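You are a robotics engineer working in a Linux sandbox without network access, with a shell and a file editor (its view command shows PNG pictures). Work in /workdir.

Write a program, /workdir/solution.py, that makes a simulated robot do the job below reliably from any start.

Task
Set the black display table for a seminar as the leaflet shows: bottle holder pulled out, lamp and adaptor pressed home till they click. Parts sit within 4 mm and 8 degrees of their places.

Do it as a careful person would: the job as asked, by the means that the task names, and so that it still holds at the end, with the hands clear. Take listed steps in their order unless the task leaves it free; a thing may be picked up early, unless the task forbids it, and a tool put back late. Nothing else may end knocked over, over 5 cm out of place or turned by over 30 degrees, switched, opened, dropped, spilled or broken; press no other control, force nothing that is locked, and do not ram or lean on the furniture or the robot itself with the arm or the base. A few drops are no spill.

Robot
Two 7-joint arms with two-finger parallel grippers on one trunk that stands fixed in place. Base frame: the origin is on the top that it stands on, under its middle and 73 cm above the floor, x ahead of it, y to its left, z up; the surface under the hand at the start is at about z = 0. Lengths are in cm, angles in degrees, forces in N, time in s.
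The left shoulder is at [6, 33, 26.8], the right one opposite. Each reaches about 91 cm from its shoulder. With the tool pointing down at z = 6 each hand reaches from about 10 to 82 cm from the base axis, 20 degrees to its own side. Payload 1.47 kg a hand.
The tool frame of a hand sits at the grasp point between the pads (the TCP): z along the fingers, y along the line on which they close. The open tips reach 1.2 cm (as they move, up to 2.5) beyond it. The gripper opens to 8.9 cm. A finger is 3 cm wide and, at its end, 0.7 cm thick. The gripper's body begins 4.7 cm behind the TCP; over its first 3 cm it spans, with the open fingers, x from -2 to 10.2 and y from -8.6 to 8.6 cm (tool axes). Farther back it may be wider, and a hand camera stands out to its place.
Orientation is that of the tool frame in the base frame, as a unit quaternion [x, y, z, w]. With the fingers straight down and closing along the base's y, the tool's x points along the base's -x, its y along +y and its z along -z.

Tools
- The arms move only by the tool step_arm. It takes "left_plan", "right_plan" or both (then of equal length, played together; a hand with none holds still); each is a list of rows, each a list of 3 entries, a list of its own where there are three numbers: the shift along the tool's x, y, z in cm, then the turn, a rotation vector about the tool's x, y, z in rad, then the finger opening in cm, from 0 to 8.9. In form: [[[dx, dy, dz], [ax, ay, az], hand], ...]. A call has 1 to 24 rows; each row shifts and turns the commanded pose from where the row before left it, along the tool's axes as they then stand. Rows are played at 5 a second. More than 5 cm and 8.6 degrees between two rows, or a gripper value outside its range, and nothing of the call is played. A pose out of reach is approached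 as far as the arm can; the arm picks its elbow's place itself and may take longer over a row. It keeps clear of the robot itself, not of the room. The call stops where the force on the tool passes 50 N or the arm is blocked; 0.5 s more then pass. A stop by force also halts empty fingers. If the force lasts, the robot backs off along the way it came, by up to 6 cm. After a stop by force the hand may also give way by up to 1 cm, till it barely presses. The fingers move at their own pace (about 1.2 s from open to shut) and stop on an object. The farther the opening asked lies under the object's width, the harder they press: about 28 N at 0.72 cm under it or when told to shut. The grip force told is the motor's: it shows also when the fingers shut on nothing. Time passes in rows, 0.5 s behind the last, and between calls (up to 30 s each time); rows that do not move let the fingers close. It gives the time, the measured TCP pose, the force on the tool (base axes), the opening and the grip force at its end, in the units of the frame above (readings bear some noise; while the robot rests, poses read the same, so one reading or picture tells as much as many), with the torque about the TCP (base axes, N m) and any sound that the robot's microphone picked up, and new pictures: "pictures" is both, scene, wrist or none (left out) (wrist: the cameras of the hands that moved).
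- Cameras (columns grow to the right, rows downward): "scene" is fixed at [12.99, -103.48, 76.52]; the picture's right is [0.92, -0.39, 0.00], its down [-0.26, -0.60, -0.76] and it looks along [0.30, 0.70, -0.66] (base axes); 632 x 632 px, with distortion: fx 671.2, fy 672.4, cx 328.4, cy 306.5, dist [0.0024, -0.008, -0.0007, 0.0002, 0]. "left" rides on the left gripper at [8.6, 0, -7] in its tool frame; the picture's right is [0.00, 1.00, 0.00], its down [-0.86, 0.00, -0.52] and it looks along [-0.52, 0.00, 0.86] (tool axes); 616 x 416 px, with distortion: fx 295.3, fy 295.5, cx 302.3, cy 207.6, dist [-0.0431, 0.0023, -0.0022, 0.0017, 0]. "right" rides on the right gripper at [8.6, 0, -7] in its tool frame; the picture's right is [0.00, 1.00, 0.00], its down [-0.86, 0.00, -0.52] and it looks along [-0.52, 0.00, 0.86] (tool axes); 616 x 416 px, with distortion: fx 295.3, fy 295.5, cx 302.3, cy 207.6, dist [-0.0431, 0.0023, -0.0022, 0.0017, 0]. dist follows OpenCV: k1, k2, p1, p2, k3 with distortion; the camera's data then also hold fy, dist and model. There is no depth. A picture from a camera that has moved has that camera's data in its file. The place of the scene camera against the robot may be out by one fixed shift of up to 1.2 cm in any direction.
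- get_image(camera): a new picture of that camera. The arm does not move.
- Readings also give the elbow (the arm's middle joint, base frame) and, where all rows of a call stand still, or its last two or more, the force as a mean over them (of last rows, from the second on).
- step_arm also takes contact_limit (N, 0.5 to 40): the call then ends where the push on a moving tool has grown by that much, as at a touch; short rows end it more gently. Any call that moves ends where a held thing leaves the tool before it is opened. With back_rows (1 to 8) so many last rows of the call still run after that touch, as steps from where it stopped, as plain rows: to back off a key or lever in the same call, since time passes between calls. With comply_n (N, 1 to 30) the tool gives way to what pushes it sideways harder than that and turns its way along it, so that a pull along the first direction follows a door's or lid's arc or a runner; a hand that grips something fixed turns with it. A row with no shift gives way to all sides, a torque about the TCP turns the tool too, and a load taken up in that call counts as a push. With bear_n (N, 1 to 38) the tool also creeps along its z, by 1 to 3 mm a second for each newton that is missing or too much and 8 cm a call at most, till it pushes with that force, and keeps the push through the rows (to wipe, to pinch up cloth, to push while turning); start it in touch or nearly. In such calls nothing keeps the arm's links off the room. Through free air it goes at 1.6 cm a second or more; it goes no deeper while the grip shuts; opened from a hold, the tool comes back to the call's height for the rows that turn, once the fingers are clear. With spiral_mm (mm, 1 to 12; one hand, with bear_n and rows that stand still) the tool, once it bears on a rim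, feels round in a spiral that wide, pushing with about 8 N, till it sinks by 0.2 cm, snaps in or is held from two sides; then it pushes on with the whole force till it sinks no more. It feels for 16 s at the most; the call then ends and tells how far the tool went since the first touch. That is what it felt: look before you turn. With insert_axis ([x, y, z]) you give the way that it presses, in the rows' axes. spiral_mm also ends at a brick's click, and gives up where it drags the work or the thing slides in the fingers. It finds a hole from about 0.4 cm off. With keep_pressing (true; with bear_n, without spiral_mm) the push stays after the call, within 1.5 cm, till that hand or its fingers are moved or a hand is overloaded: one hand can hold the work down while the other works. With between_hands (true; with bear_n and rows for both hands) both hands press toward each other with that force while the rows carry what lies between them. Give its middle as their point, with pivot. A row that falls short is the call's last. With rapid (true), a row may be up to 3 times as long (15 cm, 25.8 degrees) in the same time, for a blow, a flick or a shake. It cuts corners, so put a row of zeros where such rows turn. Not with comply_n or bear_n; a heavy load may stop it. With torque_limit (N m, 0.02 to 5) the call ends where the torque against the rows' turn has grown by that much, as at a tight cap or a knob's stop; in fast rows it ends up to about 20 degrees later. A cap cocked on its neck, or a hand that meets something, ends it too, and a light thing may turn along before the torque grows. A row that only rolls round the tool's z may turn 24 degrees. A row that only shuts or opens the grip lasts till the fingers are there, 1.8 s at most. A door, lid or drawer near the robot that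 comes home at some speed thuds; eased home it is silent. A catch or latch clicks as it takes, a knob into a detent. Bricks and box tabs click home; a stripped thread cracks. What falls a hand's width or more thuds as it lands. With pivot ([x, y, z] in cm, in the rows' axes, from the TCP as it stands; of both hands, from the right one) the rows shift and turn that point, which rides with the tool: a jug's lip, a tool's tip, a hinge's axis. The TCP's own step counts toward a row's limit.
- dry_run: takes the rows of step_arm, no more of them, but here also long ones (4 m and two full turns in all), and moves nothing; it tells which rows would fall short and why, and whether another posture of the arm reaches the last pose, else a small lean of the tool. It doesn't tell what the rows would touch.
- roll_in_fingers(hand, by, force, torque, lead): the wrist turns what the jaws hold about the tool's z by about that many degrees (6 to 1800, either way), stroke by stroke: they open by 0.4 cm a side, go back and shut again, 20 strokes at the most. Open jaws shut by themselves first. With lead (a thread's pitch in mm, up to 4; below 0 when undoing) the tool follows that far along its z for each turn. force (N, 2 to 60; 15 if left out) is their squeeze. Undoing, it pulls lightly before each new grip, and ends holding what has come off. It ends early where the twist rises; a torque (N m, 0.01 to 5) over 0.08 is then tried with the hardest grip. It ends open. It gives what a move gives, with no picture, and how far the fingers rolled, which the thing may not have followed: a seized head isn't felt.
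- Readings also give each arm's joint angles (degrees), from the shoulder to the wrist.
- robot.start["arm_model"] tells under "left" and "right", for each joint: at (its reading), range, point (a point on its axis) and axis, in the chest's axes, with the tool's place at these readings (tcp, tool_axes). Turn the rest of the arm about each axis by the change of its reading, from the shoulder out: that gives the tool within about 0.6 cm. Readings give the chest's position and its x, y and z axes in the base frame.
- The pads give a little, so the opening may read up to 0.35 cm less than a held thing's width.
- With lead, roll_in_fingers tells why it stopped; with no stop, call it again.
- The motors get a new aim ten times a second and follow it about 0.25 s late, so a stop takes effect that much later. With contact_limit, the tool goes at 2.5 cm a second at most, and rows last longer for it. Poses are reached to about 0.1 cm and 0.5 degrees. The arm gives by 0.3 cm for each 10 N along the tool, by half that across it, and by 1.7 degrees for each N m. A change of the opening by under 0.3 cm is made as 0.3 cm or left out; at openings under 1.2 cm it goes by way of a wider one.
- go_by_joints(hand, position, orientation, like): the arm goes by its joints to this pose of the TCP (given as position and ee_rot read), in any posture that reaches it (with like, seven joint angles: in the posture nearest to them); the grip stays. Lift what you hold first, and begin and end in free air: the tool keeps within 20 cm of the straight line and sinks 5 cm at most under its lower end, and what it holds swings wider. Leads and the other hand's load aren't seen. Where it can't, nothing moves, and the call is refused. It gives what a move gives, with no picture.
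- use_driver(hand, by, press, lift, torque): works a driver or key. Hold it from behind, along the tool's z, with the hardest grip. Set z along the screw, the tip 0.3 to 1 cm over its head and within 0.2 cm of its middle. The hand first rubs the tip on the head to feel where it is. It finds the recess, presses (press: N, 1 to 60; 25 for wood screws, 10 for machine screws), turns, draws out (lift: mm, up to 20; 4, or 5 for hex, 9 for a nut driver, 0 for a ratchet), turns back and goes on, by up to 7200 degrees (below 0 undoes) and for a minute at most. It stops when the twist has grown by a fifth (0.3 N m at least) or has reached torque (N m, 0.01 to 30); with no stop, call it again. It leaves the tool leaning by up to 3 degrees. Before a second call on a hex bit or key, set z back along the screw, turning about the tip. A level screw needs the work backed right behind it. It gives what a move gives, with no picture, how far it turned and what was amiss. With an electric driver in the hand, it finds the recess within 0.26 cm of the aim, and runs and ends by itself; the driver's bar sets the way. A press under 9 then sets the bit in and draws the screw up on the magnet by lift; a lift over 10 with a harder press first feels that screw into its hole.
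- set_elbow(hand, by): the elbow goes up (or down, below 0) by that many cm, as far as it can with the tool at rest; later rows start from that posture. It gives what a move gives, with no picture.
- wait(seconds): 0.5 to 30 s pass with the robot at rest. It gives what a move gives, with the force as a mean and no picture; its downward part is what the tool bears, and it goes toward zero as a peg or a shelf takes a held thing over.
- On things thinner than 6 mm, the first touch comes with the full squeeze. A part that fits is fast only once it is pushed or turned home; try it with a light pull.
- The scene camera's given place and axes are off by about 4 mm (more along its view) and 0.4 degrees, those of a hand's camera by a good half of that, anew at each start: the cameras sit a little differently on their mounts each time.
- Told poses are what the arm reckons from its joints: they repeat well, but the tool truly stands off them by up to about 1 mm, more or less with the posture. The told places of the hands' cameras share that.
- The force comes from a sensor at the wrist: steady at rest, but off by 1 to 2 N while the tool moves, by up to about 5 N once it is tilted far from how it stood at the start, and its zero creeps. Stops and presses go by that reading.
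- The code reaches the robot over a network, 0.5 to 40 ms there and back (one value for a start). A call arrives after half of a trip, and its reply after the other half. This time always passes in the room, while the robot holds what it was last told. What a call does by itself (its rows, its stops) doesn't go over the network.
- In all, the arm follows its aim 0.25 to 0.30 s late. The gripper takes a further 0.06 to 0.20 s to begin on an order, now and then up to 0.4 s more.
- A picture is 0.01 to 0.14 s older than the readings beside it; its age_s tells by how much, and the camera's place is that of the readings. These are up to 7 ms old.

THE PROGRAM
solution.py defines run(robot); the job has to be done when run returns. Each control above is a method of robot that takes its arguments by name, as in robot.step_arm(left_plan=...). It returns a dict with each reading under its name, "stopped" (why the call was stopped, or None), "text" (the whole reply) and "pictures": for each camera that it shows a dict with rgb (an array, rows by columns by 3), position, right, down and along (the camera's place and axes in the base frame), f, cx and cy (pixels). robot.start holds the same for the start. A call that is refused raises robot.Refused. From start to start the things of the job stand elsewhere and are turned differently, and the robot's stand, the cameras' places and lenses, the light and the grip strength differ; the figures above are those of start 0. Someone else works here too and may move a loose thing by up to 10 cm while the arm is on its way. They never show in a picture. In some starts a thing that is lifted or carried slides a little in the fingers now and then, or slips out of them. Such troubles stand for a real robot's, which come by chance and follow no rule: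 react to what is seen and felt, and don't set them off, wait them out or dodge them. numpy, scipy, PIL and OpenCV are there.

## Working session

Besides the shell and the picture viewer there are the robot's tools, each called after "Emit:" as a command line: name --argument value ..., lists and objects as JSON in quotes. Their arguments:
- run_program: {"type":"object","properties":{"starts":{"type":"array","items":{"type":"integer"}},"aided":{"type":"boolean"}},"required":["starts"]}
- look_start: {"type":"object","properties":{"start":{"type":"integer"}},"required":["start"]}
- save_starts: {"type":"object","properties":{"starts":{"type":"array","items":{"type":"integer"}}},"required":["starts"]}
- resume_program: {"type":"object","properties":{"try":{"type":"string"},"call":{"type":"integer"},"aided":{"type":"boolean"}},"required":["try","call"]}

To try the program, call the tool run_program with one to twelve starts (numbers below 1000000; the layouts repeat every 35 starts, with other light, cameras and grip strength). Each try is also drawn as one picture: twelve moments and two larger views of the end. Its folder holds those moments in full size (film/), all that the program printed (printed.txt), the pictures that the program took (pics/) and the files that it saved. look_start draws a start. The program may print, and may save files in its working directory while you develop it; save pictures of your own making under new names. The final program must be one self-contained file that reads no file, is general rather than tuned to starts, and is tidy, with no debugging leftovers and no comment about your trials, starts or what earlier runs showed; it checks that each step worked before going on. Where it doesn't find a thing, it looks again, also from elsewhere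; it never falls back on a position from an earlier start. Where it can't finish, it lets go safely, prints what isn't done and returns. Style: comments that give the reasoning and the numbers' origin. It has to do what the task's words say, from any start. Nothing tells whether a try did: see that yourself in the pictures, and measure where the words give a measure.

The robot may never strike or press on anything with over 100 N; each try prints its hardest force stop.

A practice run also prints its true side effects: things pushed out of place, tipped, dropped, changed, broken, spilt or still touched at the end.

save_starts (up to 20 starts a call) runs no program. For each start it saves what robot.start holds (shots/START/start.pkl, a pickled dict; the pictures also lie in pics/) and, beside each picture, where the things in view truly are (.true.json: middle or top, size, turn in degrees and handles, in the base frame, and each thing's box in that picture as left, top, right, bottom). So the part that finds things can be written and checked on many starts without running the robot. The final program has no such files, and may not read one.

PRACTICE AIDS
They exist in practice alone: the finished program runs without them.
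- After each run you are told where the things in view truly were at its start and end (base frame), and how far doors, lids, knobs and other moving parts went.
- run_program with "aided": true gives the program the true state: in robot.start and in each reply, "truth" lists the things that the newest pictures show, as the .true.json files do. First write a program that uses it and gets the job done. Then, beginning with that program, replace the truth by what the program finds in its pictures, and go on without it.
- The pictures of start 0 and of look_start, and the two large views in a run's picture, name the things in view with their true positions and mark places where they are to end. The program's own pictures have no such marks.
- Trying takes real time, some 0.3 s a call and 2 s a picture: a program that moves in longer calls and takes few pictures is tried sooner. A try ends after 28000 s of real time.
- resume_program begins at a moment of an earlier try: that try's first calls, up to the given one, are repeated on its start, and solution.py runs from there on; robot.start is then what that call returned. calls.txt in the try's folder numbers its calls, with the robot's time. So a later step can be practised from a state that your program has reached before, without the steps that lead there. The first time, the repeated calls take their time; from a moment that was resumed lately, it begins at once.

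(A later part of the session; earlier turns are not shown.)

```bash
cd /workdir; python3 - <<'E'
import json,pickle,os
names=['display table bottle holder','leaflet','small bottle','pen block','mains adaptor','adaptor rest','lamp head','marker board','device block']
for i in range(35):
    if not os.path.exists(f'/workdir/shots/{i}'): continue
    th={}
    for c in ['scene','left','right']:
        t=json.load(open(f'/workdir/shots/{i}/pics/000_{c}.true.json'))
        for x in t['things']: th[x['name']]=x
    s=f'{i:2d} '
    y0=th[names[0]]['centre'][1] if names[0] in th else 0
    for n in names:
        if n in th:
            c=th[n]['centre']; s+=f"|{n.split()[-1][:4]} {c[0]:4.1f} {c[1]-(y0 if n!=names[0] else 0):5.1f} {th[n].get('yaw') or 0:4.0f}"
        else: s+='|'+' '*20
    print(s)
E
```

```text
 0 |hold 35.5 -13.6    0|leaf 55.1 -20.7  -82|                    |bloc 19.1 -15.9   16|adap 22.2   3.7  152|                    |head 22.0 -38.7 -131|boar 45.0  20.0 -121|bloc 33.1 -53.6  -99
 1 |hold 35.5  -3.6    0|leaf 58.0 -22.3  -90|bott 19.5  -8.4   79|bloc 19.0 -16.7 -170|adap 17.1 -27.7  -43|rest 23.9 -24.0  -90|head 22.0 -38.8 -150|boar 49.4  16.3 -127|bloc 40.2 -54.0  -97
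 2 |hold 35.5  16.4    0|leaf 57.5 -18.2  -87|bott 22.7   8.5   89|bloc 26.4 -13.7   40|                    |rest 23.9 -24.0  -90|head 21.8 -37.0   36|boar 36.7  13.3  -91|                    
 3 |hold 30.5 -13.6    0|leaf 50.3 -15.5  -86|                    |bloc 19.3 -11.2   47|adap 21.2 -42.2   10|                    |head  9.6 -32.0 -173|boar 38.3  21.1  -82|                    
 4 |hold 35.5  16.4    0|leaf 56.2 -21.9  -89|bott 17.8  12.8  170|bloc  8.0 -21.6 -103|adap 17.4  -2.2  -65|rest 23.9 -24.0  -90|head 15.9 -32.2  -15|boar 36.7  14.0  -74|                    
 5 |hold 35.5  16.4    0|leaf 58.4 -17.7  -91|bott 23.2  -8.6  103|bloc 11.5   4.3   16|adap  9.1 -24.8   26|rest 23.9 -24.0  -90|head 20.0 -33.8 -170|boar 51.2  16.0 -122|bloc 33.1 -53.2  -98
 6 |hold 35.5  16.4    0|leaf 55.1 -20.0  -82|bott 25.7  -7.3  -46|                    |adap 15.4 -17.9  105|rest 23.9 -24.0  -90|head 13.5 -34.1  -65|boar 50.4  20.6  -82|bloc 28.2 -54.0  -84
 7 |hold 35.5  16.4    0|leaf 55.8 -16.1  -88|bott 24.7   1.2  -48|bloc 17.2 -11.1  -85|adap 16.5  -0.7  122|rest 23.9 -24.0  -90|head 14.5 -35.3  -69|boar 46.4  16.6  -61|bloc 32.3 -49.7 -115
 8 |hold 30.5  21.4    0|leaf 51.7 -22.8  -92|bott 20.6  -7.3  -21|bloc  7.5 -29.9   28|adap 27.9  13.4  108|rest 18.9 -24.0  -90|head 17.4 -41.4  144|boar 40.2  18.0  -89|                    
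 9 |hold 35.5  -8.6    0|leaf 56.5 -22.0  -96|bott  9.9   4.1  129|bloc 24.7  -2.6  156|adap 23.5  -9.4  158|rest 23.9 -24.0  -90|head 21.9 -33.3 -175|boar 45.6  18.5  -83|bloc 29.5 -53.6 -100
10 |hold 35.5  16.4    0|leaf 55.7 -16.0  -84|bott 25.2  18.6   -2|bloc  9.9  -3.9   -6|adap 26.5   2.8  -56|                    |head 23.2 -35.6  -28|boar 36.9  14.7  -90|                    
11 |hold 35.5  16.4    0|leaf 56.5 -21.0  -92|bott 19.8  13.6  -13|bloc 24.7 -49.8  -95|adap 15.6 -35.0 -114|rest 23.9 -24.0  -90|head 26.6 -37.6 -104|boar 45.7  20.5 -122|                    
12 |hold 35.5  -3.6    0|leaf 56.4 -15.9  -84|bott 23.8 -13.8  -75|bloc 11.3 -19.7   61|                    |rest 23.9 -24.0  -90|head 15.8 -39.9   25|boar 51.0  19.4 -112|bloc 41.9 -52.5  -73
13 |hold 35.5  16.4    0|leaf 55.7 -16.4  -89|bott 22.0  -1.9   96|bloc 23.3 -15.4 -135|adap 12.9 -30.8  118|rest 23.9 -24.0  -90|head 23.5 -35.9   63|boar 47.7  22.1  -73|bloc 39.0 -52.3 -105
14 |hold 35.5  16.4    0|leaf 57.3 -19.1  -92|bott 19.5  16.9  152|bloc 21.6 -10.7 -113|adap 18.0 -34.7   31|rest 23.9 -24.0  -90|head 19.5 -41.5   -9|boar 48.7  20.6  -79|bloc 30.1 -52.1  -82
15 |hold 35.5  16.4    0|leaf 57.1 -19.8  -85|bott 20.7  10.2 -149|bloc 10.9 -22.2  139|adap 25.1  -1.8   79|rest 23.9 -24.0  -90|head 23.2 -37.0  -59|boar 46.5  22.0  -88|                    
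16 |hold 35.5  16.4    0|leaf 57.1 -22.9  -92|bott 24.6   7.3 -109|bloc 26.1 -16.1 -144|adap 17.1 -11.6  150|rest 23.9 -24.0  -90|head 14.3 -26.2  -81|boar 47.4  21.1 -102|                    
17 |hold 25.5  16.4    0|leaf 46.8 -20.0  -95|bott 11.4  -8.2   45|bloc  3.6 -29.3 -152|adap 12.8   5.7  177|rest 13.9 -24.0  -90|head 15.7 -37.9  -58|boar 35.6  18.0  -77|                    
18 |hold 35.5  -3.6    0|leaf 55.7 -15.5  -84|bott  9.9   6.6  -22|                    |adap 11.9  -4.6   71|rest 23.9 -24.0  -90|head 18.1 -44.2    3|boar 43.7  22.5 -101|bloc 31.9 -53.6  -97
19 |hold 30.5  21.4    0|leaf 51.2 -23.1  -92|bott 21.8  19.3 -175|bloc 18.7   3.8   -2|adap 18.2  -8.1   18|                    |head  8.1 -36.1   65|boar 41.7  16.2  -75|                    
20 |                    |leaf 50.7 -14.8  -89|bott 21.2  15.7   19|                    |adap 23.3 -46.0  110|rest 18.9 -22.6  -90|head  7.2 -23.5   -4|boar 43.7  17.9  -65|bloc 38.9 -52.0  -80
21 |hold 30.5   1.4    0|leaf 51.9 -14.6  -90|                    |bloc 24.5  11.4  104|adap 21.1 -13.5  145|rest 18.9 -24.0  -90|head 16.5 -36.2   96|boar 45.2  15.9  -83|bloc 37.4 -51.0  -95
22 |hold 35.5  16.4    0|leaf 56.7 -13.7  -90|bott 18.1  -2.1  126|bloc 16.1 -13.3  -10|adap 14.9 -25.9  111|rest 23.9 -24.0  -90|head 13.1 -36.3  180|boar 49.8  18.3 -121|bloc 28.7 -52.6 -107
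23 |hold 35.5  -3.6    0|leaf 56.7 -19.3  -90|bott 55.0  17.9  137|bloc  9.9  -1.8  -28|adap 25.2 -16.9  158|rest 23.9 -24.0  -90|head 17.8 -35.4   55|boar 39.9  14.7  -78|                    
24 |hold 35.5  16.4    0|leaf 56.1 -15.8  -83|bott 26.1   6.0   27|bloc 17.6  -3.3   50|adap 13.9 -14.3  -88|rest 23.9 -24.0  -90|head 18.4 -35.2 -166|boar 46.1  22.3  -70|                    
25 |hold 35.5  16.4    0|leaf 56.8 -15.9  -94|bott 19.6 -13.1  169|bloc 20.5   7.1   98|adap 14.5 -21.5   13|rest 23.9 -24.0  -90|head 26.5 -38.8 -110|boar 46.2  17.5  -88|bloc 32.7 -53.9  -90
26 |hold 35.5  16.4    0|leaf 58.0 -16.3  -90|bott 21.0  -8.0    3|bloc 19.2 -20.5  -41|adap 26.8 -24.3  -85|rest 26.8 -24.3  -85|head 13.4 -32.6   46|boar 48.8  21.2  -77|bloc 31.3 -52.5  -79
27 |hold 30.5  11.4    0|leaf 52.2 -17.7  -86|bott 19.6   6.2  168|bloc 21.6 -16.5  160|adap  9.6 -18.7  136|rest 18.9 -24.0  -90|head 18.6 -33.3 -159|boar 42.3  19.7  -55|bloc 29.4 -52.3  -75
28 |hold 35.5  16.4    0|leaf 58.4 -19.6  -90|bott 22.5  14.7  158|bloc 23.7 -10.5  -19|adap 11.5 -15.5   -3|rest 23.9 -24.0  -90|head 15.2 -30.2   63|boar 36.2  15.9  -94|bloc 42.5 -53.0  -76
29 |hold 30.5  21.4    0|leaf 52.0 -20.4  -86|bott  8.3  -6.3 -103|bloc 11.1 -27.4  116|adap 16.2 -11.5  -90|rest 18.9 -24.0  -90|head  4.0 -37.2 -168|boar 31.2  14.0  -87|                    
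30 |hold 35.5  16.4    0|leaf 58.2 -17.8  -90|bott 15.1 -18.5   43|bloc 20.4  12.5   87|adap 25.6  -3.1   74|rest 23.9 -24.0  -90|head 12.7 -32.5   62|boar 44.8  18.6  -53|                    
31 |hold 35.5  16.4    0|leaf 57.1 -15.9  -91|bott 16.4   4.8   17|bloc 25.3   5.3  -96|adap 25.6  -3.9  -59|rest 23.9 -24.0  -90|head 21.7 -32.5   22|boar 44.8  16.0  -83|                    
32 |hold 35.5 -13.6    0|leaf 56.8 -18.7  -89|                    |bloc 25.3 -37.6   78|adap 24.7 -10.9 -148|                    |head 11.0 -38.7  122|boar 47.3  14.9 -105|bloc 32.4 -51.4  -81
33 |hold 30.5 -13.6    0|                    |bott  9.2  -4.0  -78|bloc 19.9 -10.2 -115|adap 21.5   8.4   60|                    |head 17.6 -42.5   73|boar 43.2  13.8  -86|                    
34 |hold 35.5  -3.6    0|leaf 55.5 -19.0  -86|bott 11.9   1.6   76|bloc 21.7   1.3  -35|adap 23.5 -12.1   89|rest 23.9 -24.0  -90|head 14.5 -40.8 -102|boar 49.0  15.6 -112|                    
```

```bash
cd /workdir; mkdir -p dev; cat > dev/base.py <<'E'
import numpy as np, cv2, pickle, os, time
from scipy.spatial.transform import Rotation as Rot

def rz(deg): return Rot.from_euler('z', deg, degrees=True).as_matrix()
def ry(deg): return Rot.from_euler('y', deg, degrees=True).as_matrix()
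def rx(deg): return Rot.from_euler('x', deg, degrees=True).as_matrix()
DOWN = np.diag([-1., 1., -1.])
def down(yaw=0, pitch=0):
    """pitch>0 swings the fingers toward the side away from the camera"""
    return rz(yaw) @ ry(-pitch) @ DOWN

class Bot:
    def __init__(s, robot):
        s.r = robot; s.last = robot.start; s.open = {h: robot.start[h+'_opening'] for h in ('left','right')}
        s.open = {h: min(8.9, v) for h, v in s.open.items()}
        s.n = 0
    def pose(s, h):
        return np.array(s.last[h+'_position'], float), Rot.from_quat(s.last[h+'_ee_rot']).as_matrix()
    def rows(s, p0, R0, p1, R1, op, step=4.0, turn=8.0):
        rv = Rot.from_matrix(R0.T @ R1).as_rotvec()
        n = int(max(1, np.ceil(np.linalg.norm(p1-p0)/step), np.ceil(np.degrees(np.linalg.norm(rv))/turn)))
        out = []; R = R0
        for i in range(n):
            out.append([[float(v) for v in R.T @ (p1-p0)/n], [float(v) for v in rv/n], float(op)])
            R = R @ Rot.from_rotvec(rv/n).as_matrix()
        return out
    def move(s, h, p, R=None, op=None, step=4.0, **kw):
        p0, R0 = s.pose(h)
        if R is None: R = R0
        if op is not None: s.open[h] = op
        rows = s.rows(p0, R0, np.array(p, float), R, s.open[h], step)
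        for i in range(0, len(rows), 24):
            s.last = s.r.step_arm(**{h+'_plan': rows[i:i+24]}, **kw)
            if s.last['stopped']: print('STOP', s.last['stopped']); break
        p1, R1 = s.pose(h)
        print('move', h, np.round(p,2), 'err', np.round(p1-p,2), round(np.degrees(Rot.from_matrix(R.T@R1).magnitude()),2), 'F', s.last[h+'_wrist_force'], 'J', s.last[h+'_joint angles'], 't', s.last['clock'])
        return s.last
    def grip(s, h, op):
        s.open[h] = op
        s.last = s.r.step_arm(**{h+'_plan': [[[0,0,0],[0,0,0],op]]})
        print('grip', h, op, s.last[h+'_opening'], s.last[h+'_grasp_force'])
        return s.last
    def pic(s, cam, name=None):
        r = s.r.get_image(camera=cam)
        p = r['pictures'][cam]
        s.n += 1
        name = name or f'p{s.n:02d}'
        pickle.dump({'pic': p, 'truth': r.get('truth'), 'state': {k:v for k,v in s.last.items() if k!='pictures'}}, open(f'{name}.pkl','wb'))
        return p
E
cat > dev/e1.py <<'E'
def run(robot):
    print(os.getcwd(), os.listdir('.'), os.path.exists('/workdir/dev'))
    b = Bot(robot)
    print(robot.start['truth'])
    # start 1: leaflet centre 58,-25.9; bottom edge about x=48.4, z=6.7
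    b.move('left', [40, 25, 35], down())
    b.move('right', [45, -30, 38], down())
    n = np.array([-0.89, 0, 0.45]); up = np.array([0.45, 0, 0.89])
    o = np.array([48.4, -25.9, 6.7])
    R = down(0, 30)
    for v in (22.5, 14, 6.5):
        ys = (15, 5, -5, -15) if v != 14 else (-15, -5, 5, 15)
        for y in ys:
            cam = o + up*v + np.array([0, y, 0]) + n*15.5
            p = cam - R @ np.array([8.6, 0, -7])
            b.move('right', p, R)
            b.pic('right')
    print(b.last['text'])
E
cat dev/base.py dev/e1.py > solution.py
```

```text
(no output)
```

Emit:
run_program --starts '[1]' --aided true

```text
start 1: the program ran to its end; ended at 19 s after 26 calls; force stops 0; side effects: none; picture: runs/004_start1/film.png
truly, at the start (base frame, cm): small bottle middle [19.5, -12.0, 8.3], turned 79.0 degrees; display tablet middle [40.5, -55.2, 8.1], turned -7.0 degrees; phone middle [39.9, -59.9, 8.2], turned -7.0 degrees; board marker middle [47.5, 18.1, 7.1], turned -127.0 degrees; board marker middle [44.0, 13.3, 7.1], turned -127.0 degrees; pen block middle [19.0, -20.3, 2.2], turned -170.0 degrees; lamp post middle [51.2, 7.6, 9.7], turned -127.0 degrees; lamp head middle [22.0, -42.4, 1.0], turned -150.0 degrees; mains adaptor middle [17.1, -31.3, 3.0], turned -43.0 degrees; leaflet middle [58.0, -25.9, 20.0], turned -90.0 degrees; display table bottle holder middle [35.5, -3.6, 5.0], slid to 0.0 (shut 0.0, open 8.6); marker board middle [49.4, 12.7, 1.8], turned -127.0 degrees; device block middle [40.2, -57.6, 1.5], turned -97.0 degrees; adaptor rest middle [23.9, -27.6, 1.3], turned -90.0 degrees
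truly, at the end (base frame, cm): small bottle middle [19.5, -12.0, 8.3], turned 79.0 degrees; display tablet middle [40.5, -55.2, 8.1], turned -7.0 degrees; board marker middle [47.5, 18.1, 7.1], turned -127.0 degrees; board marker middle [44.0, 13.3, 7.1], turned -127.0 degrees; pen block middle [19.0, -20.3, 2.2], turned -170.0 degrees; lamp post middle [51.2, 7.6, 9.7], turned -127.0 degrees; lamp head middle [22.0, -42.4, 1.0], turned -150.0 degrees; mains adaptor middle [17.1, -31.3, 3.0], turned -43.0 degrees; leaflet middle [58.0, -25.9, 20.0], turned -90.0 degrees; device block middle [40.2, -57.6, 1.5], turned -97.0 degrees; adaptor rest middle [23.9, -27.6, 1.3], turned -90.0 degrees; model table middle [27.2, 28.4, 2.7], turned -90.0 degrees; model star base middle [44.2, 36.9, 2.2], turned -90.0 degrees; model bottle middle [31.8, 41.4, 3.5], turned -90.0 degrees; model table rest middle [27.4, 33.1, 1.4], turned -90.0 degrees; marker board middle [49.4, 12.7, 1.8], turned -127.0 degrees
truly, parts that move: display table bottle holder slides from 0 (shut) to 86 (open) mm: 0 at the start, 0 to 0 on the way, 0 at the end
.8, -38.9, -53.7, 106.7, -30.9, 97.3, -146.3] t 4.3
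move right [ 55.68 -10.9   31.94] err [-0.09  0.07 -0.07] 0.57 F [1.2, 0.1, -1.1] J [100.7, -16.4, -65.9, 117.0, -40.8, 50.0, -126.6] t 6.2
move right [ 55.68 -20.9   31.94] err [-0.03  0.05  0.02] 0.12 F [1.4, -0.1, -1.5] J [87.5, -31.4, -59.7, 124.1, -51.2, 53.3, -129.6] t 7.4
move right [ 55.68 -30.9   31.94] err [-0.04 -0.02 -0.05] 0.16 F [1.2, -0.3, -1.4] J [77.7, -41.9, -59.8, 127.0, -55.3, 55.4, -139.0] t 8.6
move right [ 55.68 -40.9   31.94] err [ 0.03 -0.01  0.02] 0.12 F [1.8, -0.6, -1.0] J [71.6, -49.5, -63.3, 125.2, -57.1, 57.6, -151.0] t 9.8
move right [ 51.85 -40.9   24.37] err [-0.02 -0.04  0.04] 0.16 F [1.4, 0.1, -1.1] J [63.7, -53.1, -66.0, 139.5, -65.7, 49.6, -146.1] t 11.0
move right [ 51.85 -30.9   24.37] err [ 0.08  0.   -0.02] 0.25 F [1.3, -0.5, -1.2] J [71.7, -44.7, -61.4, 141.0, -64.5, 47.6, -131.8] t 12.2
move right [ 51.85 -20.9   24.37] err [-0.04 -0.03  0.07] 0.42 F [1.1, 0.1, -1.1] J [82.9, -33.7, -59.6, 137.8, -60.4, 45.8, -120.0] t 13.4
move right [ 51.85 -10.9   24.37] err [-0.01  0.03  0.06] 0.35 F [1.7, -0.2, -1.2] J [97.1, -18.7, -63.4, 130.7, -51.9, 41.9, -113.5] t 14.6
move right [ 48.48 -10.9   17.7 ] err [-0.04  0.03 -0.07] 0.41 F [1.7, 0.2, -1.5] J [96.0, -14.8, -64.9, 140.2, -59.3, 31.9, -103.6] t 15.6
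move right [ 48.48 -20.9   17.7 ] err [ 0.02 -0.03  0.08] 0.58 F [0.7, 0.0, -1.1] J [79.8, -31.0, -62.3, 147.8, -70.2, 35.8, -110.7] t 16.8
move right [ 48.48 -30.9   17.7 ] err [-0.05 -0.04 -0.01] 0.52 F [1.1, -0.3, -1.5] J [66.3, -42.3, -65.2, 151.5, -74.4, 37.8, -123.9] t 18.0
move right [ 48.48 -40.9   17.7 ] err [-0.03  0.01  0.01] 0.15 F [1.5, -0.2, -1.3] J [57.2, -50.7, -72.0, 149.7, -74.0, 38.8, -142.2] t 19.2
clock: 19.2
left_position: [40.04, 24.93, 34.99]
left_ee_rot: [0.0, 1.0, 0.0, 0.0]
left_wrist_force: [0.1, -0.1, 0.3]
left_wrist_torque: [0.02, 0.02, -0.01]
left_opening: 8.87
left_grasp_force: 0.0
left_joint angles: [23.5, -25.1, -7.9, 120.8, -3.4, 84.0, -163.3]
left_elbow: [-0.79, 36.71, 55.5]
right_position: [48.45, -40.89, 17.71]
right_ee_rot: [0.0, 0.966, 0.001, 0.258]
right_wrist_force: [1.5, -0.2, -1.3]
right_wrist_torque: [0.01, 0.1, 0.01]
right_opening: 8.87
right_grasp_force: 0.0
right_joint angles: [57.2, -50.7, -72.0, 149.7, -74.0, 38.8, -142.2]
right_elbow: [-1.49, -53.9, 46.57]
right joints allow a turn about the tool's z of: [360.0, -30.0]
chest position: [-0.01, 0.01, 26.79]
chest axes: [[1.0, 0.0, 0.0], [0.0, 1.0, 0.0], [0.0, 0.0, 1.0]]
```

```bash
cd /workdir; ls runs/004_start1 runs/004_start1/pics; head -c 1200 runs/004_start1/printed.txt; echo; head -5 runs/004_start1/calls.txt | cut -c1-300
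cat > dev/mont.py <<'E'
import sys, cv2, numpy as np, pickle
def load(f):
    if f.endswith('.pkl'):
        return cv2.cvtColor(pickle.load(open(f,'rb'))['pic']['rgb'], cv2.COLOR_RGB2BGR)
    return cv2.imread(f)
def mont(files, out, cols=2, scale=1.0, rot=False):
    ims=[load(f) if isinstance(f,str) else f for f in files]
    if rot: ims=[i[::-1,::-1] for i in ims]
    ims=[cv2.resize(i,None,fx=scale,fy=scale,interpolation=cv2.INTER_CUBIC if scale>1 else cv2.INTER_AREA) for i in ims]
    h=max(i.shape[0] for i in ims); w=max(i.shape[1] for i in ims)
    rows=-(-len(ims)//cols)
    M=np.zeros((rows*h,cols*w,3),np.uint8)
    for k,i in enumerate(ims):
        M[k//cols*h:k//cols*h+i.shape[0],k%cols*w:k%cols*w+i.shape[1]]=i
    cv2.imwrite(out,M)
if __name__=='__main__':
    a=sys.argv
    mont(a[5:],a[1],int(a[2]),float(a[3]),a[4]=='r')
E
```

```text
runs/004_start1:
calls.txt
film
film.png
p01.pkl
p02.pkl
p03.pkl
p04.pkl
p05.pkl
p06.pkl
p07.pkl
p08.pkl
p09.pkl
p10.pkl
p11.pkl
p12.pkl
pics
printed.txt
solution.py

runs/004_start1/pics:
000_left.json
000_left.png
000_right.json
000_right.png
000_scene.json
000_scene.png
005_right.json
005_right.png
007_right.json
007_right.png
009_right.json
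009_right.png
011_right.json
011_right.png
013_right.json
013_right.png
016_right.json
016_right.png
018_right.json
018_right.png
020_right.json
020_right.png
022_right.json
022_right.png
024_right.json
024_right.png
027_right.json
027_right.png
029_right.json
029_right.png
/workdir/runs/004_start1 ['.link', 'solution.py', 'printed.txt', 'pics'] True
[{'name': 'small bottle', 'centre': [19.5, -12.0, 8.3], 'size': [5.8, 5.8, 16.6], 'yaw': 79.0, 'tilt': 0, 'foot_top_z': [0.0, 16.6]}, {'name': 'display tablet', 'centre': [40.5, -55.2, 8.1], 'size': [21.3, 1.0, 13.8], 'yaw': -7.0, 'tilt': 0, 'foot_top_z': [1.2, 15.0]}, {'name': 'phone', 'centre': [39.9, -59.9, 8.2], 'size': [6.8, 0.8, 14.0], 'yaw': -7.0, 'tilt': 0, 'foot_top_z': [1.2, 15.2]}, {'name': 'board marker', 'centre': [47.5, 18.1, 7.1], 'size': [1.4, 1.4, 11.8], 'yaw': -127.0, 'tilt': 0, 'foot_top_z': [1.2, 13.0]}, {'name': 'board marker', 'centre': [44.0, 13.3, 7.1], 'size': [1.4, 1.4, 11.8], 'yaw': -127.0, 'tilt': 0, 'foot_top_z': [1.2, 13.0]}, {'name': 'pen block', 'centre': [19.0, -20.3, 2.2], 'size': [6.0, 3.2, 4.4], 'yaw': -170.0, 'tilt': 0, 'foot_top_z': [0.0, 4.4]}, {'name': 'lamp post', 'centre': [51.2, 7.6, 9.7], 'size': [1.2, 1.2, 17.0], 'yaw': -127.0, 'tilt': 0, 'foot_top_z': [1.2, 18.2]}, {'name': 'lamp head', 'centre': [22.0, -42.4, 1.0], 'size': [13.8, 2.6, 2.0], 'yaw': -150.0, 'tilt': 0, 'foot_top_z': [0.0, 2.0]}, {'name': 'mains adaptor', 'centre': [17.1, -31.3, 3.0], 'size': [4.
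1 3.0 s step_arm
2 4.3 s step_arm
3 6.2 s step_arm
4 6.2 s get_image
5 7.4 s step_arm
```

```bash
cd /workdir; R=runs/004_start1; python3 dev/mont.py v/a.png 2 1.5 r $R/p01.pkl $R/p02.pkl $R/p03.pkl $R/p04.pkl; python3 dev/mont.py v/b.png 2 1.5 r $R/p08.pkl $R/p07.pkl $R/p06.pkl $R/p05.pkl;  python3 dev/mont.py v/c.png 2 1.5 r $R/p09.pkl $R/p10.pkl $R/p11.pkl $R/p12.pkl
```

```text
(no output)
```

View /workdir/v/a.png

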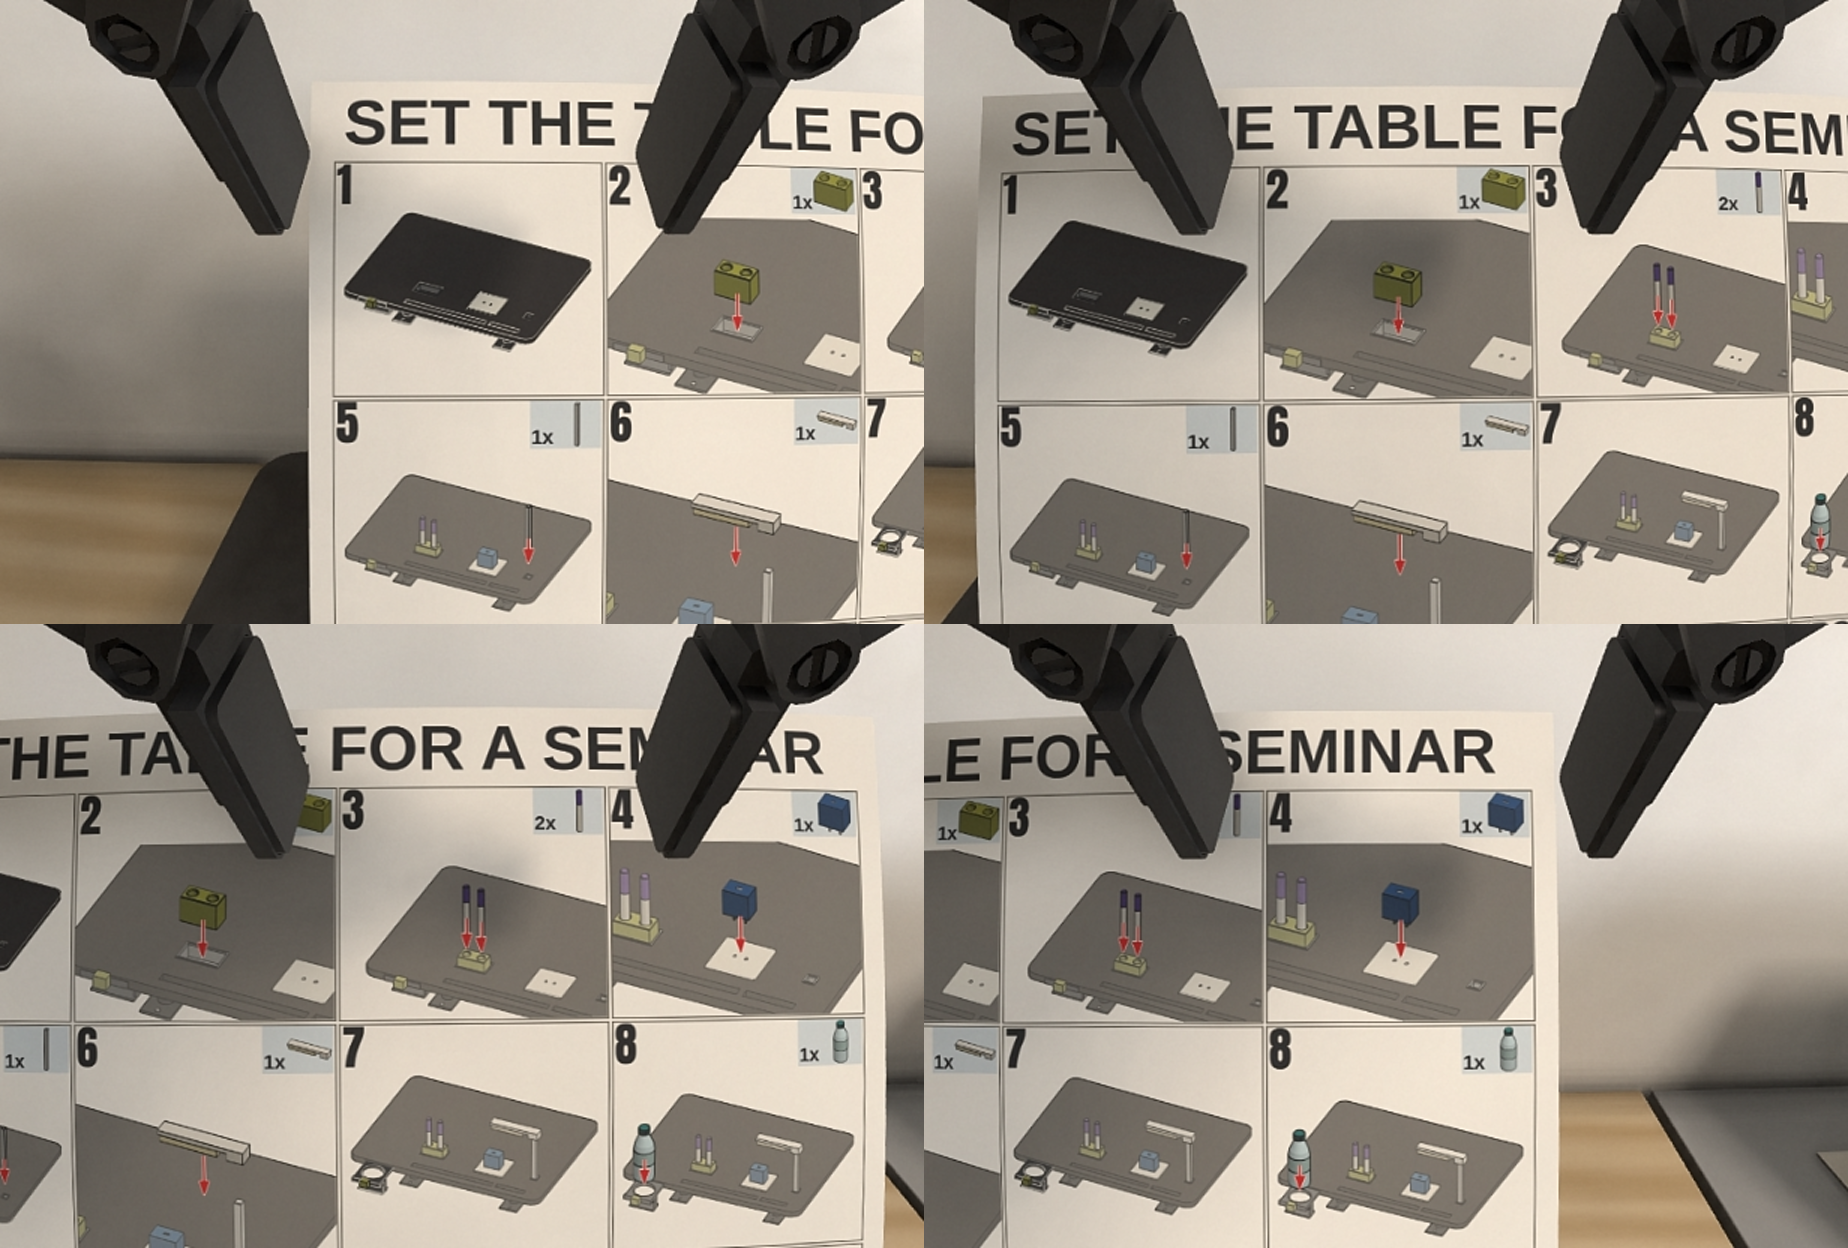

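```bash
cd /workdir; R=runs/004_start1; python3 - <<'E'
import sys; sys.path.insert(0,'dev')
from mont import *
R='runs/004_start1'
ims=[load(f'{R}/p{i:02d}.pkl')[::-1,::-1][110:330,190:440] for i in (9,10,11,12)]
mont(ims,'v/c.png',2,3.4)
E
```

```text
(no output)
```

View /workdir/v/c.png

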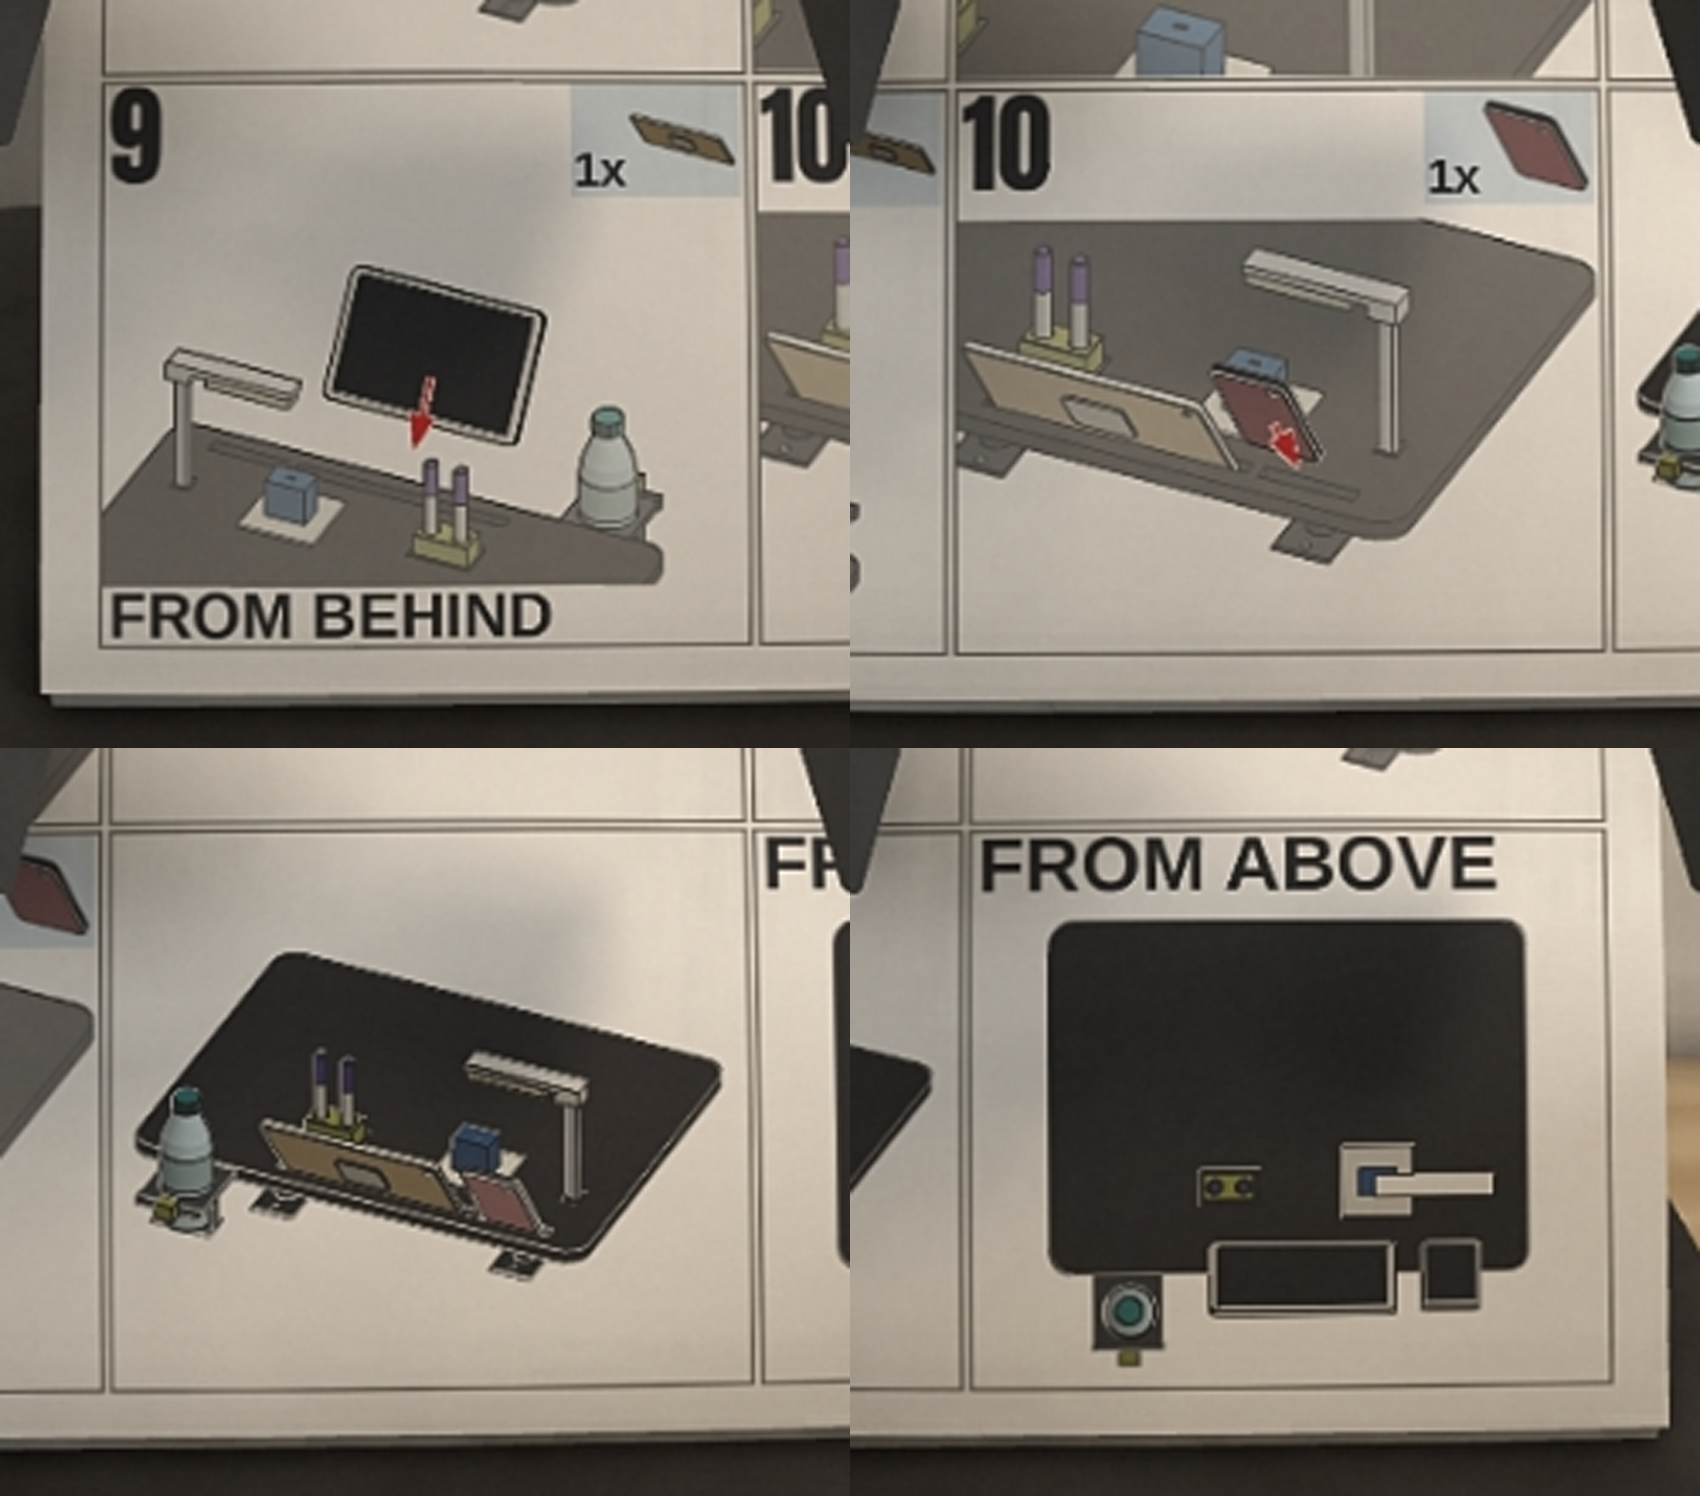

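```bash
cd /workdir; cat > dev/data.py <<'E'
import json,pickle,numpy as np,cv2
def truth(i):
    th={}
    for c in ['scene','left','right']:
        t=json.load(open(f'/workdir/shots/{i}/pics/000_{c}.true.json'))
        for x in t['things']:
            k=x['name']
            if k=='board marker':
                th.setdefault('markers',[])
                if not any(m['centre']==x['centre'] for m in th['markers']): th['markers'].append(x)
            else: th[k]=x
    return th
def start(i): return pickle.load(open(f'/workdir/shots/{i}/start.pkl','rb'))
def proj(p,P):
    P=np.asarray(P,float); d=P-p['position']
    z=d@p['along']; x=d@p['right']/z; y=d@p['down']/z
    k1,k2,p1,p2,k3=p['dist'] if 'dist' in p else (0,0,0,0,0); r=x*x+y*y; g=1+k1*r+k2*r*r+k3*r**3
    return np.stack([p['cx']+p['f']*(x*g+2*p1*x*y+p2*(r+2*x*x)), p['cy']+p.get('fy',p['f'])*(y*g+p1*(r+2*y*y)+2*p2*x*y)],-1)
def rect(p,o,u,v,us,vs,s):
    U,V=np.meshgrid(np.arange(us[0],us[1],1/s),np.arange(vs[0],vs[1],1/s))
    q=proj(p,np.array(o)+U[...,None]*np.array(u)+V[...,None]*np.array(v)).astype(np.float32)
    return cv2.remap(cv2.cvtColor(p['rgb'],cv2.COLOR_RGB2BGR),q[...,0],q[...,1],cv2.INTER_CUBIC)
E
python3 - <<'E'
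import sys; sys.path.insert(0,'dev')
from data import *; from mont import *
ims=[]
for i in range(35):
    t=truth(i); p=start(i)['pictures']['scene']
    print(i,np.round(p['position']),p['f'],p['model'],end=' ; ')
    if 'leaflet' not in t: continue
    L=t['leaflet']; a=np.radians(L['yaw']); u=np.array([np.cos(a),np.sin(a),0]); b=np.array([-np.sin(a),np.cos(a),0])
    o=np.array([*L['centre'][:2],6.7])-b*9.65
    up=b*0.45+np.array([0,0,.89])
    im=rect(p,o,u,-up,(-22,22),(-31,1),7); cv2.putText(im,str(i),(2,20),0,.7,(0,0,255),2); ims.append(im)
mont(ims,'v/a.png',6,1)
E
```

```text
0 [  13. -103.   77.] 671.2 radial ; 1 [  7. -14. 109.] 553.2 radial ; 2 [ -4. -82.  50.] 789.0 radial ; 3 [  6. -91.  86.] 550.7 radial ; 4 [ -7.  -2. 105.] 610.6 radial ; 5 [  7.  -3. 107.] 602.5 radial ; 6 [  6. -92.  40.] 601.0 radial ; 7 [-9. -0. 78.] 292.9 radial ; 8 [ -5.  -3. 106.] 650.6 radial ; 9 [ -88. -181.  128.] 870.1 radial ; 10 [-12.  37.  90.] 705.7 radial ; 11 [ 7. 56. 95.] 614.0 radial ; 12 [ -1. -83.  76.] 650.3 radial ; 13 [-9. -0. 78.] 341.8 radial ; 14 [ -1.  11. 108.] 648.8 radial ; 15 [  6.   2. 109.] 639.4 radial ; 16 [  5. -17. 106.] 544.4 radial ; 17 [ -3.   9. 107.] 634.9 radial ; 18 [ -30. -104.  158.] 870.1 radial ; 19 [ -4.   0. 108.] 632.7 radial ; 20 [ -8. -78.  79.] 544.3 radial ; 21 [ -1. -98.  54.] 524.7 radial ; 22 [  2. -87.  40.] 591.0 radial ; 23 [-7. 26. 94.] 756.6 radial ; 24 [  4.  -1. 111.] 685.0 radial ; 25 [13. 74. 69.] 824.6 radial ; 26 [-9. -0. 78.] 272.9 radial ; 27 [  1.   5. 105.] 618.9 radial ; 28 [-13.  51.  82.] 690.1 radial ; 29 [-12.   7. 107.] 559.0 radial ; 30 [-23.  83. 156.] 870.1 radial ; 31 [-18.  47.  82.] 711.4 radial ; 32 [  3. -55. 108.] 510.7 radial ; 33 [ -4. -20. 107.] 429.4 radial ; 34 [ -1. -18. 110.] 610.0 radial ;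 
```

View /workdir/v/a.png

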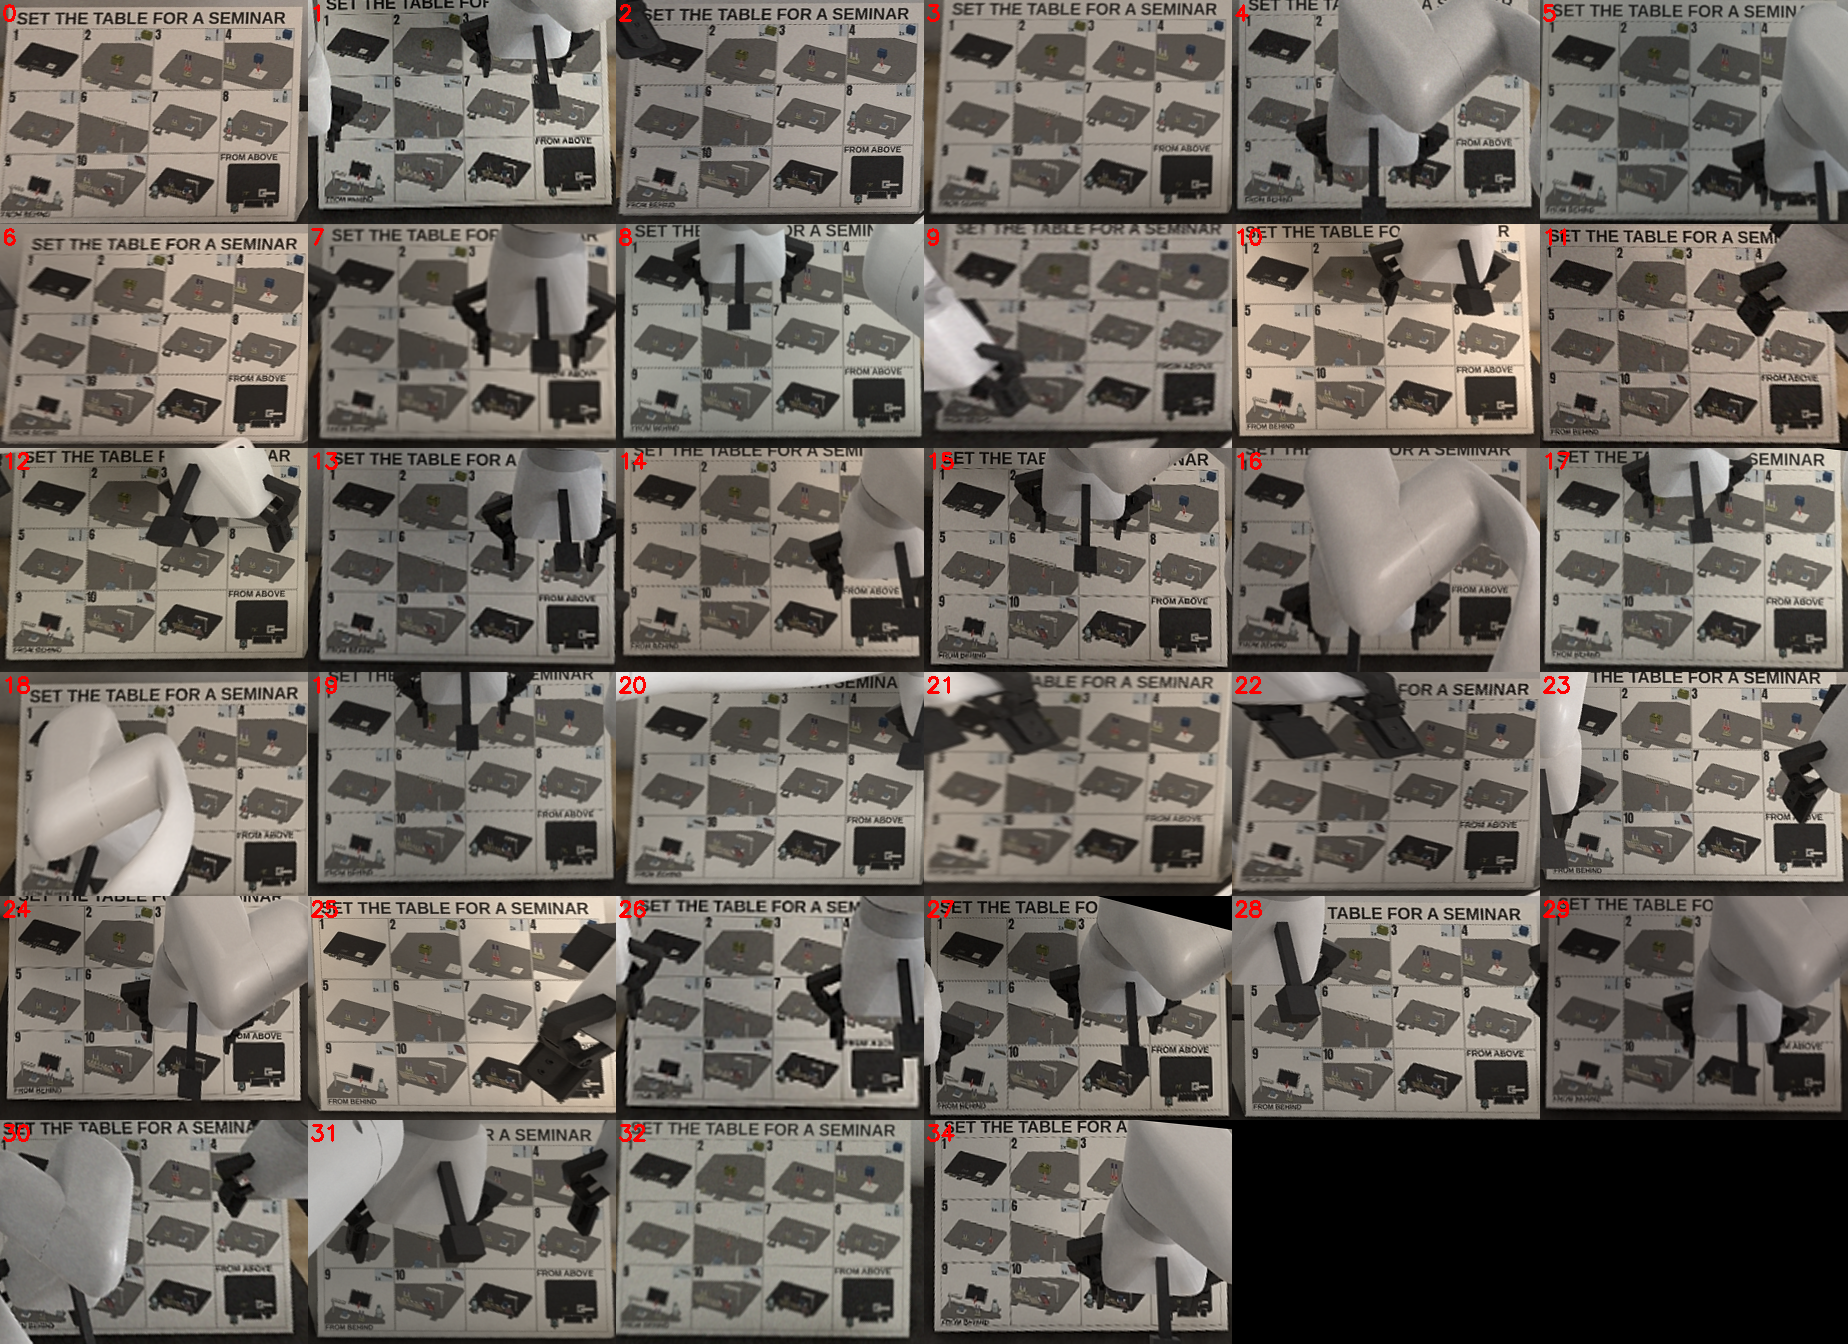

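```bash
cd /workdir; cat >> dev/base.py <<'E'
CAM = np.array([8.6, 0, -7.]); ALONG = np.array([-0.518, 0, 0.855])
def look(b, h, target, dist, yaw, pitch=0, name=None, off=0):
    R = down(yaw, pitch)
    a = ry(off) @ ALONG
    p = np.array(target, float) - R @ (CAM + a*dist)
    b.move(h, p, R)
    return b.pic(h, name)
E
cat > dev/e2.py <<'E'
def run(robot):
    b = Bot(robot)
    b.move('left', [35, 25, 35], down())
    b.move('right', [35, -33, 35], down())
    # table
    look(b,'right',[38,-20,6.7],40,0,-25,'t0')
    look(b,'right',[39,-16,6.7],20,0,-25,'t1')
    look(b,'right',[39,-33,6.7],20,0,-25,'t2')
    look(b,'right',[39,-42,6.7],20,0,-25,'t3')
    look(b,'right',[33,-42,6.7],20,60,0,'t4')
    look(b,'right',[33,-35,6.7],18,0,0,'t5')
    b.move('right', [30, -40, 30], down())
    look(b,'right',[40,-57,8],30,0,0,'d0')
    look(b,'right',[40,-57,8],30,-60,0,'d1')
    b.move('right', [40, -57, 30], down())
    look(b,'right',[40,-57,8],30,60,10,'d2')
    b.move('right', [30, -45, 30], down())
    look(b,'right',[22,-42,1],20,60,0,'h0')
    b.move('right', [30, -45, 25], down(60))
    look(b,'right',[24,-28,1],22,90,0,'h1')
    b.move('right', [30, -45, 30], down(0))
    look(b,'left',[48,13,8],28,0,0,'m0')
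    look(b,'left',[48,13,8],28,-60,0,'m1')
    look(b,'left',[48,13,8],28,0,-28,'m2')
    look(b,'left',[29,-3.6,5],20,-45,10,'k0')
    b.move('left', [30, 10, 30], down(-45))
    look(b,'left',[19.5,-12,8],28,-90,10,'b0')
    b.pic('scene','s0')
E
cat dev/base.py dev/e2.py > solution.py
```

```text
(no output)
```

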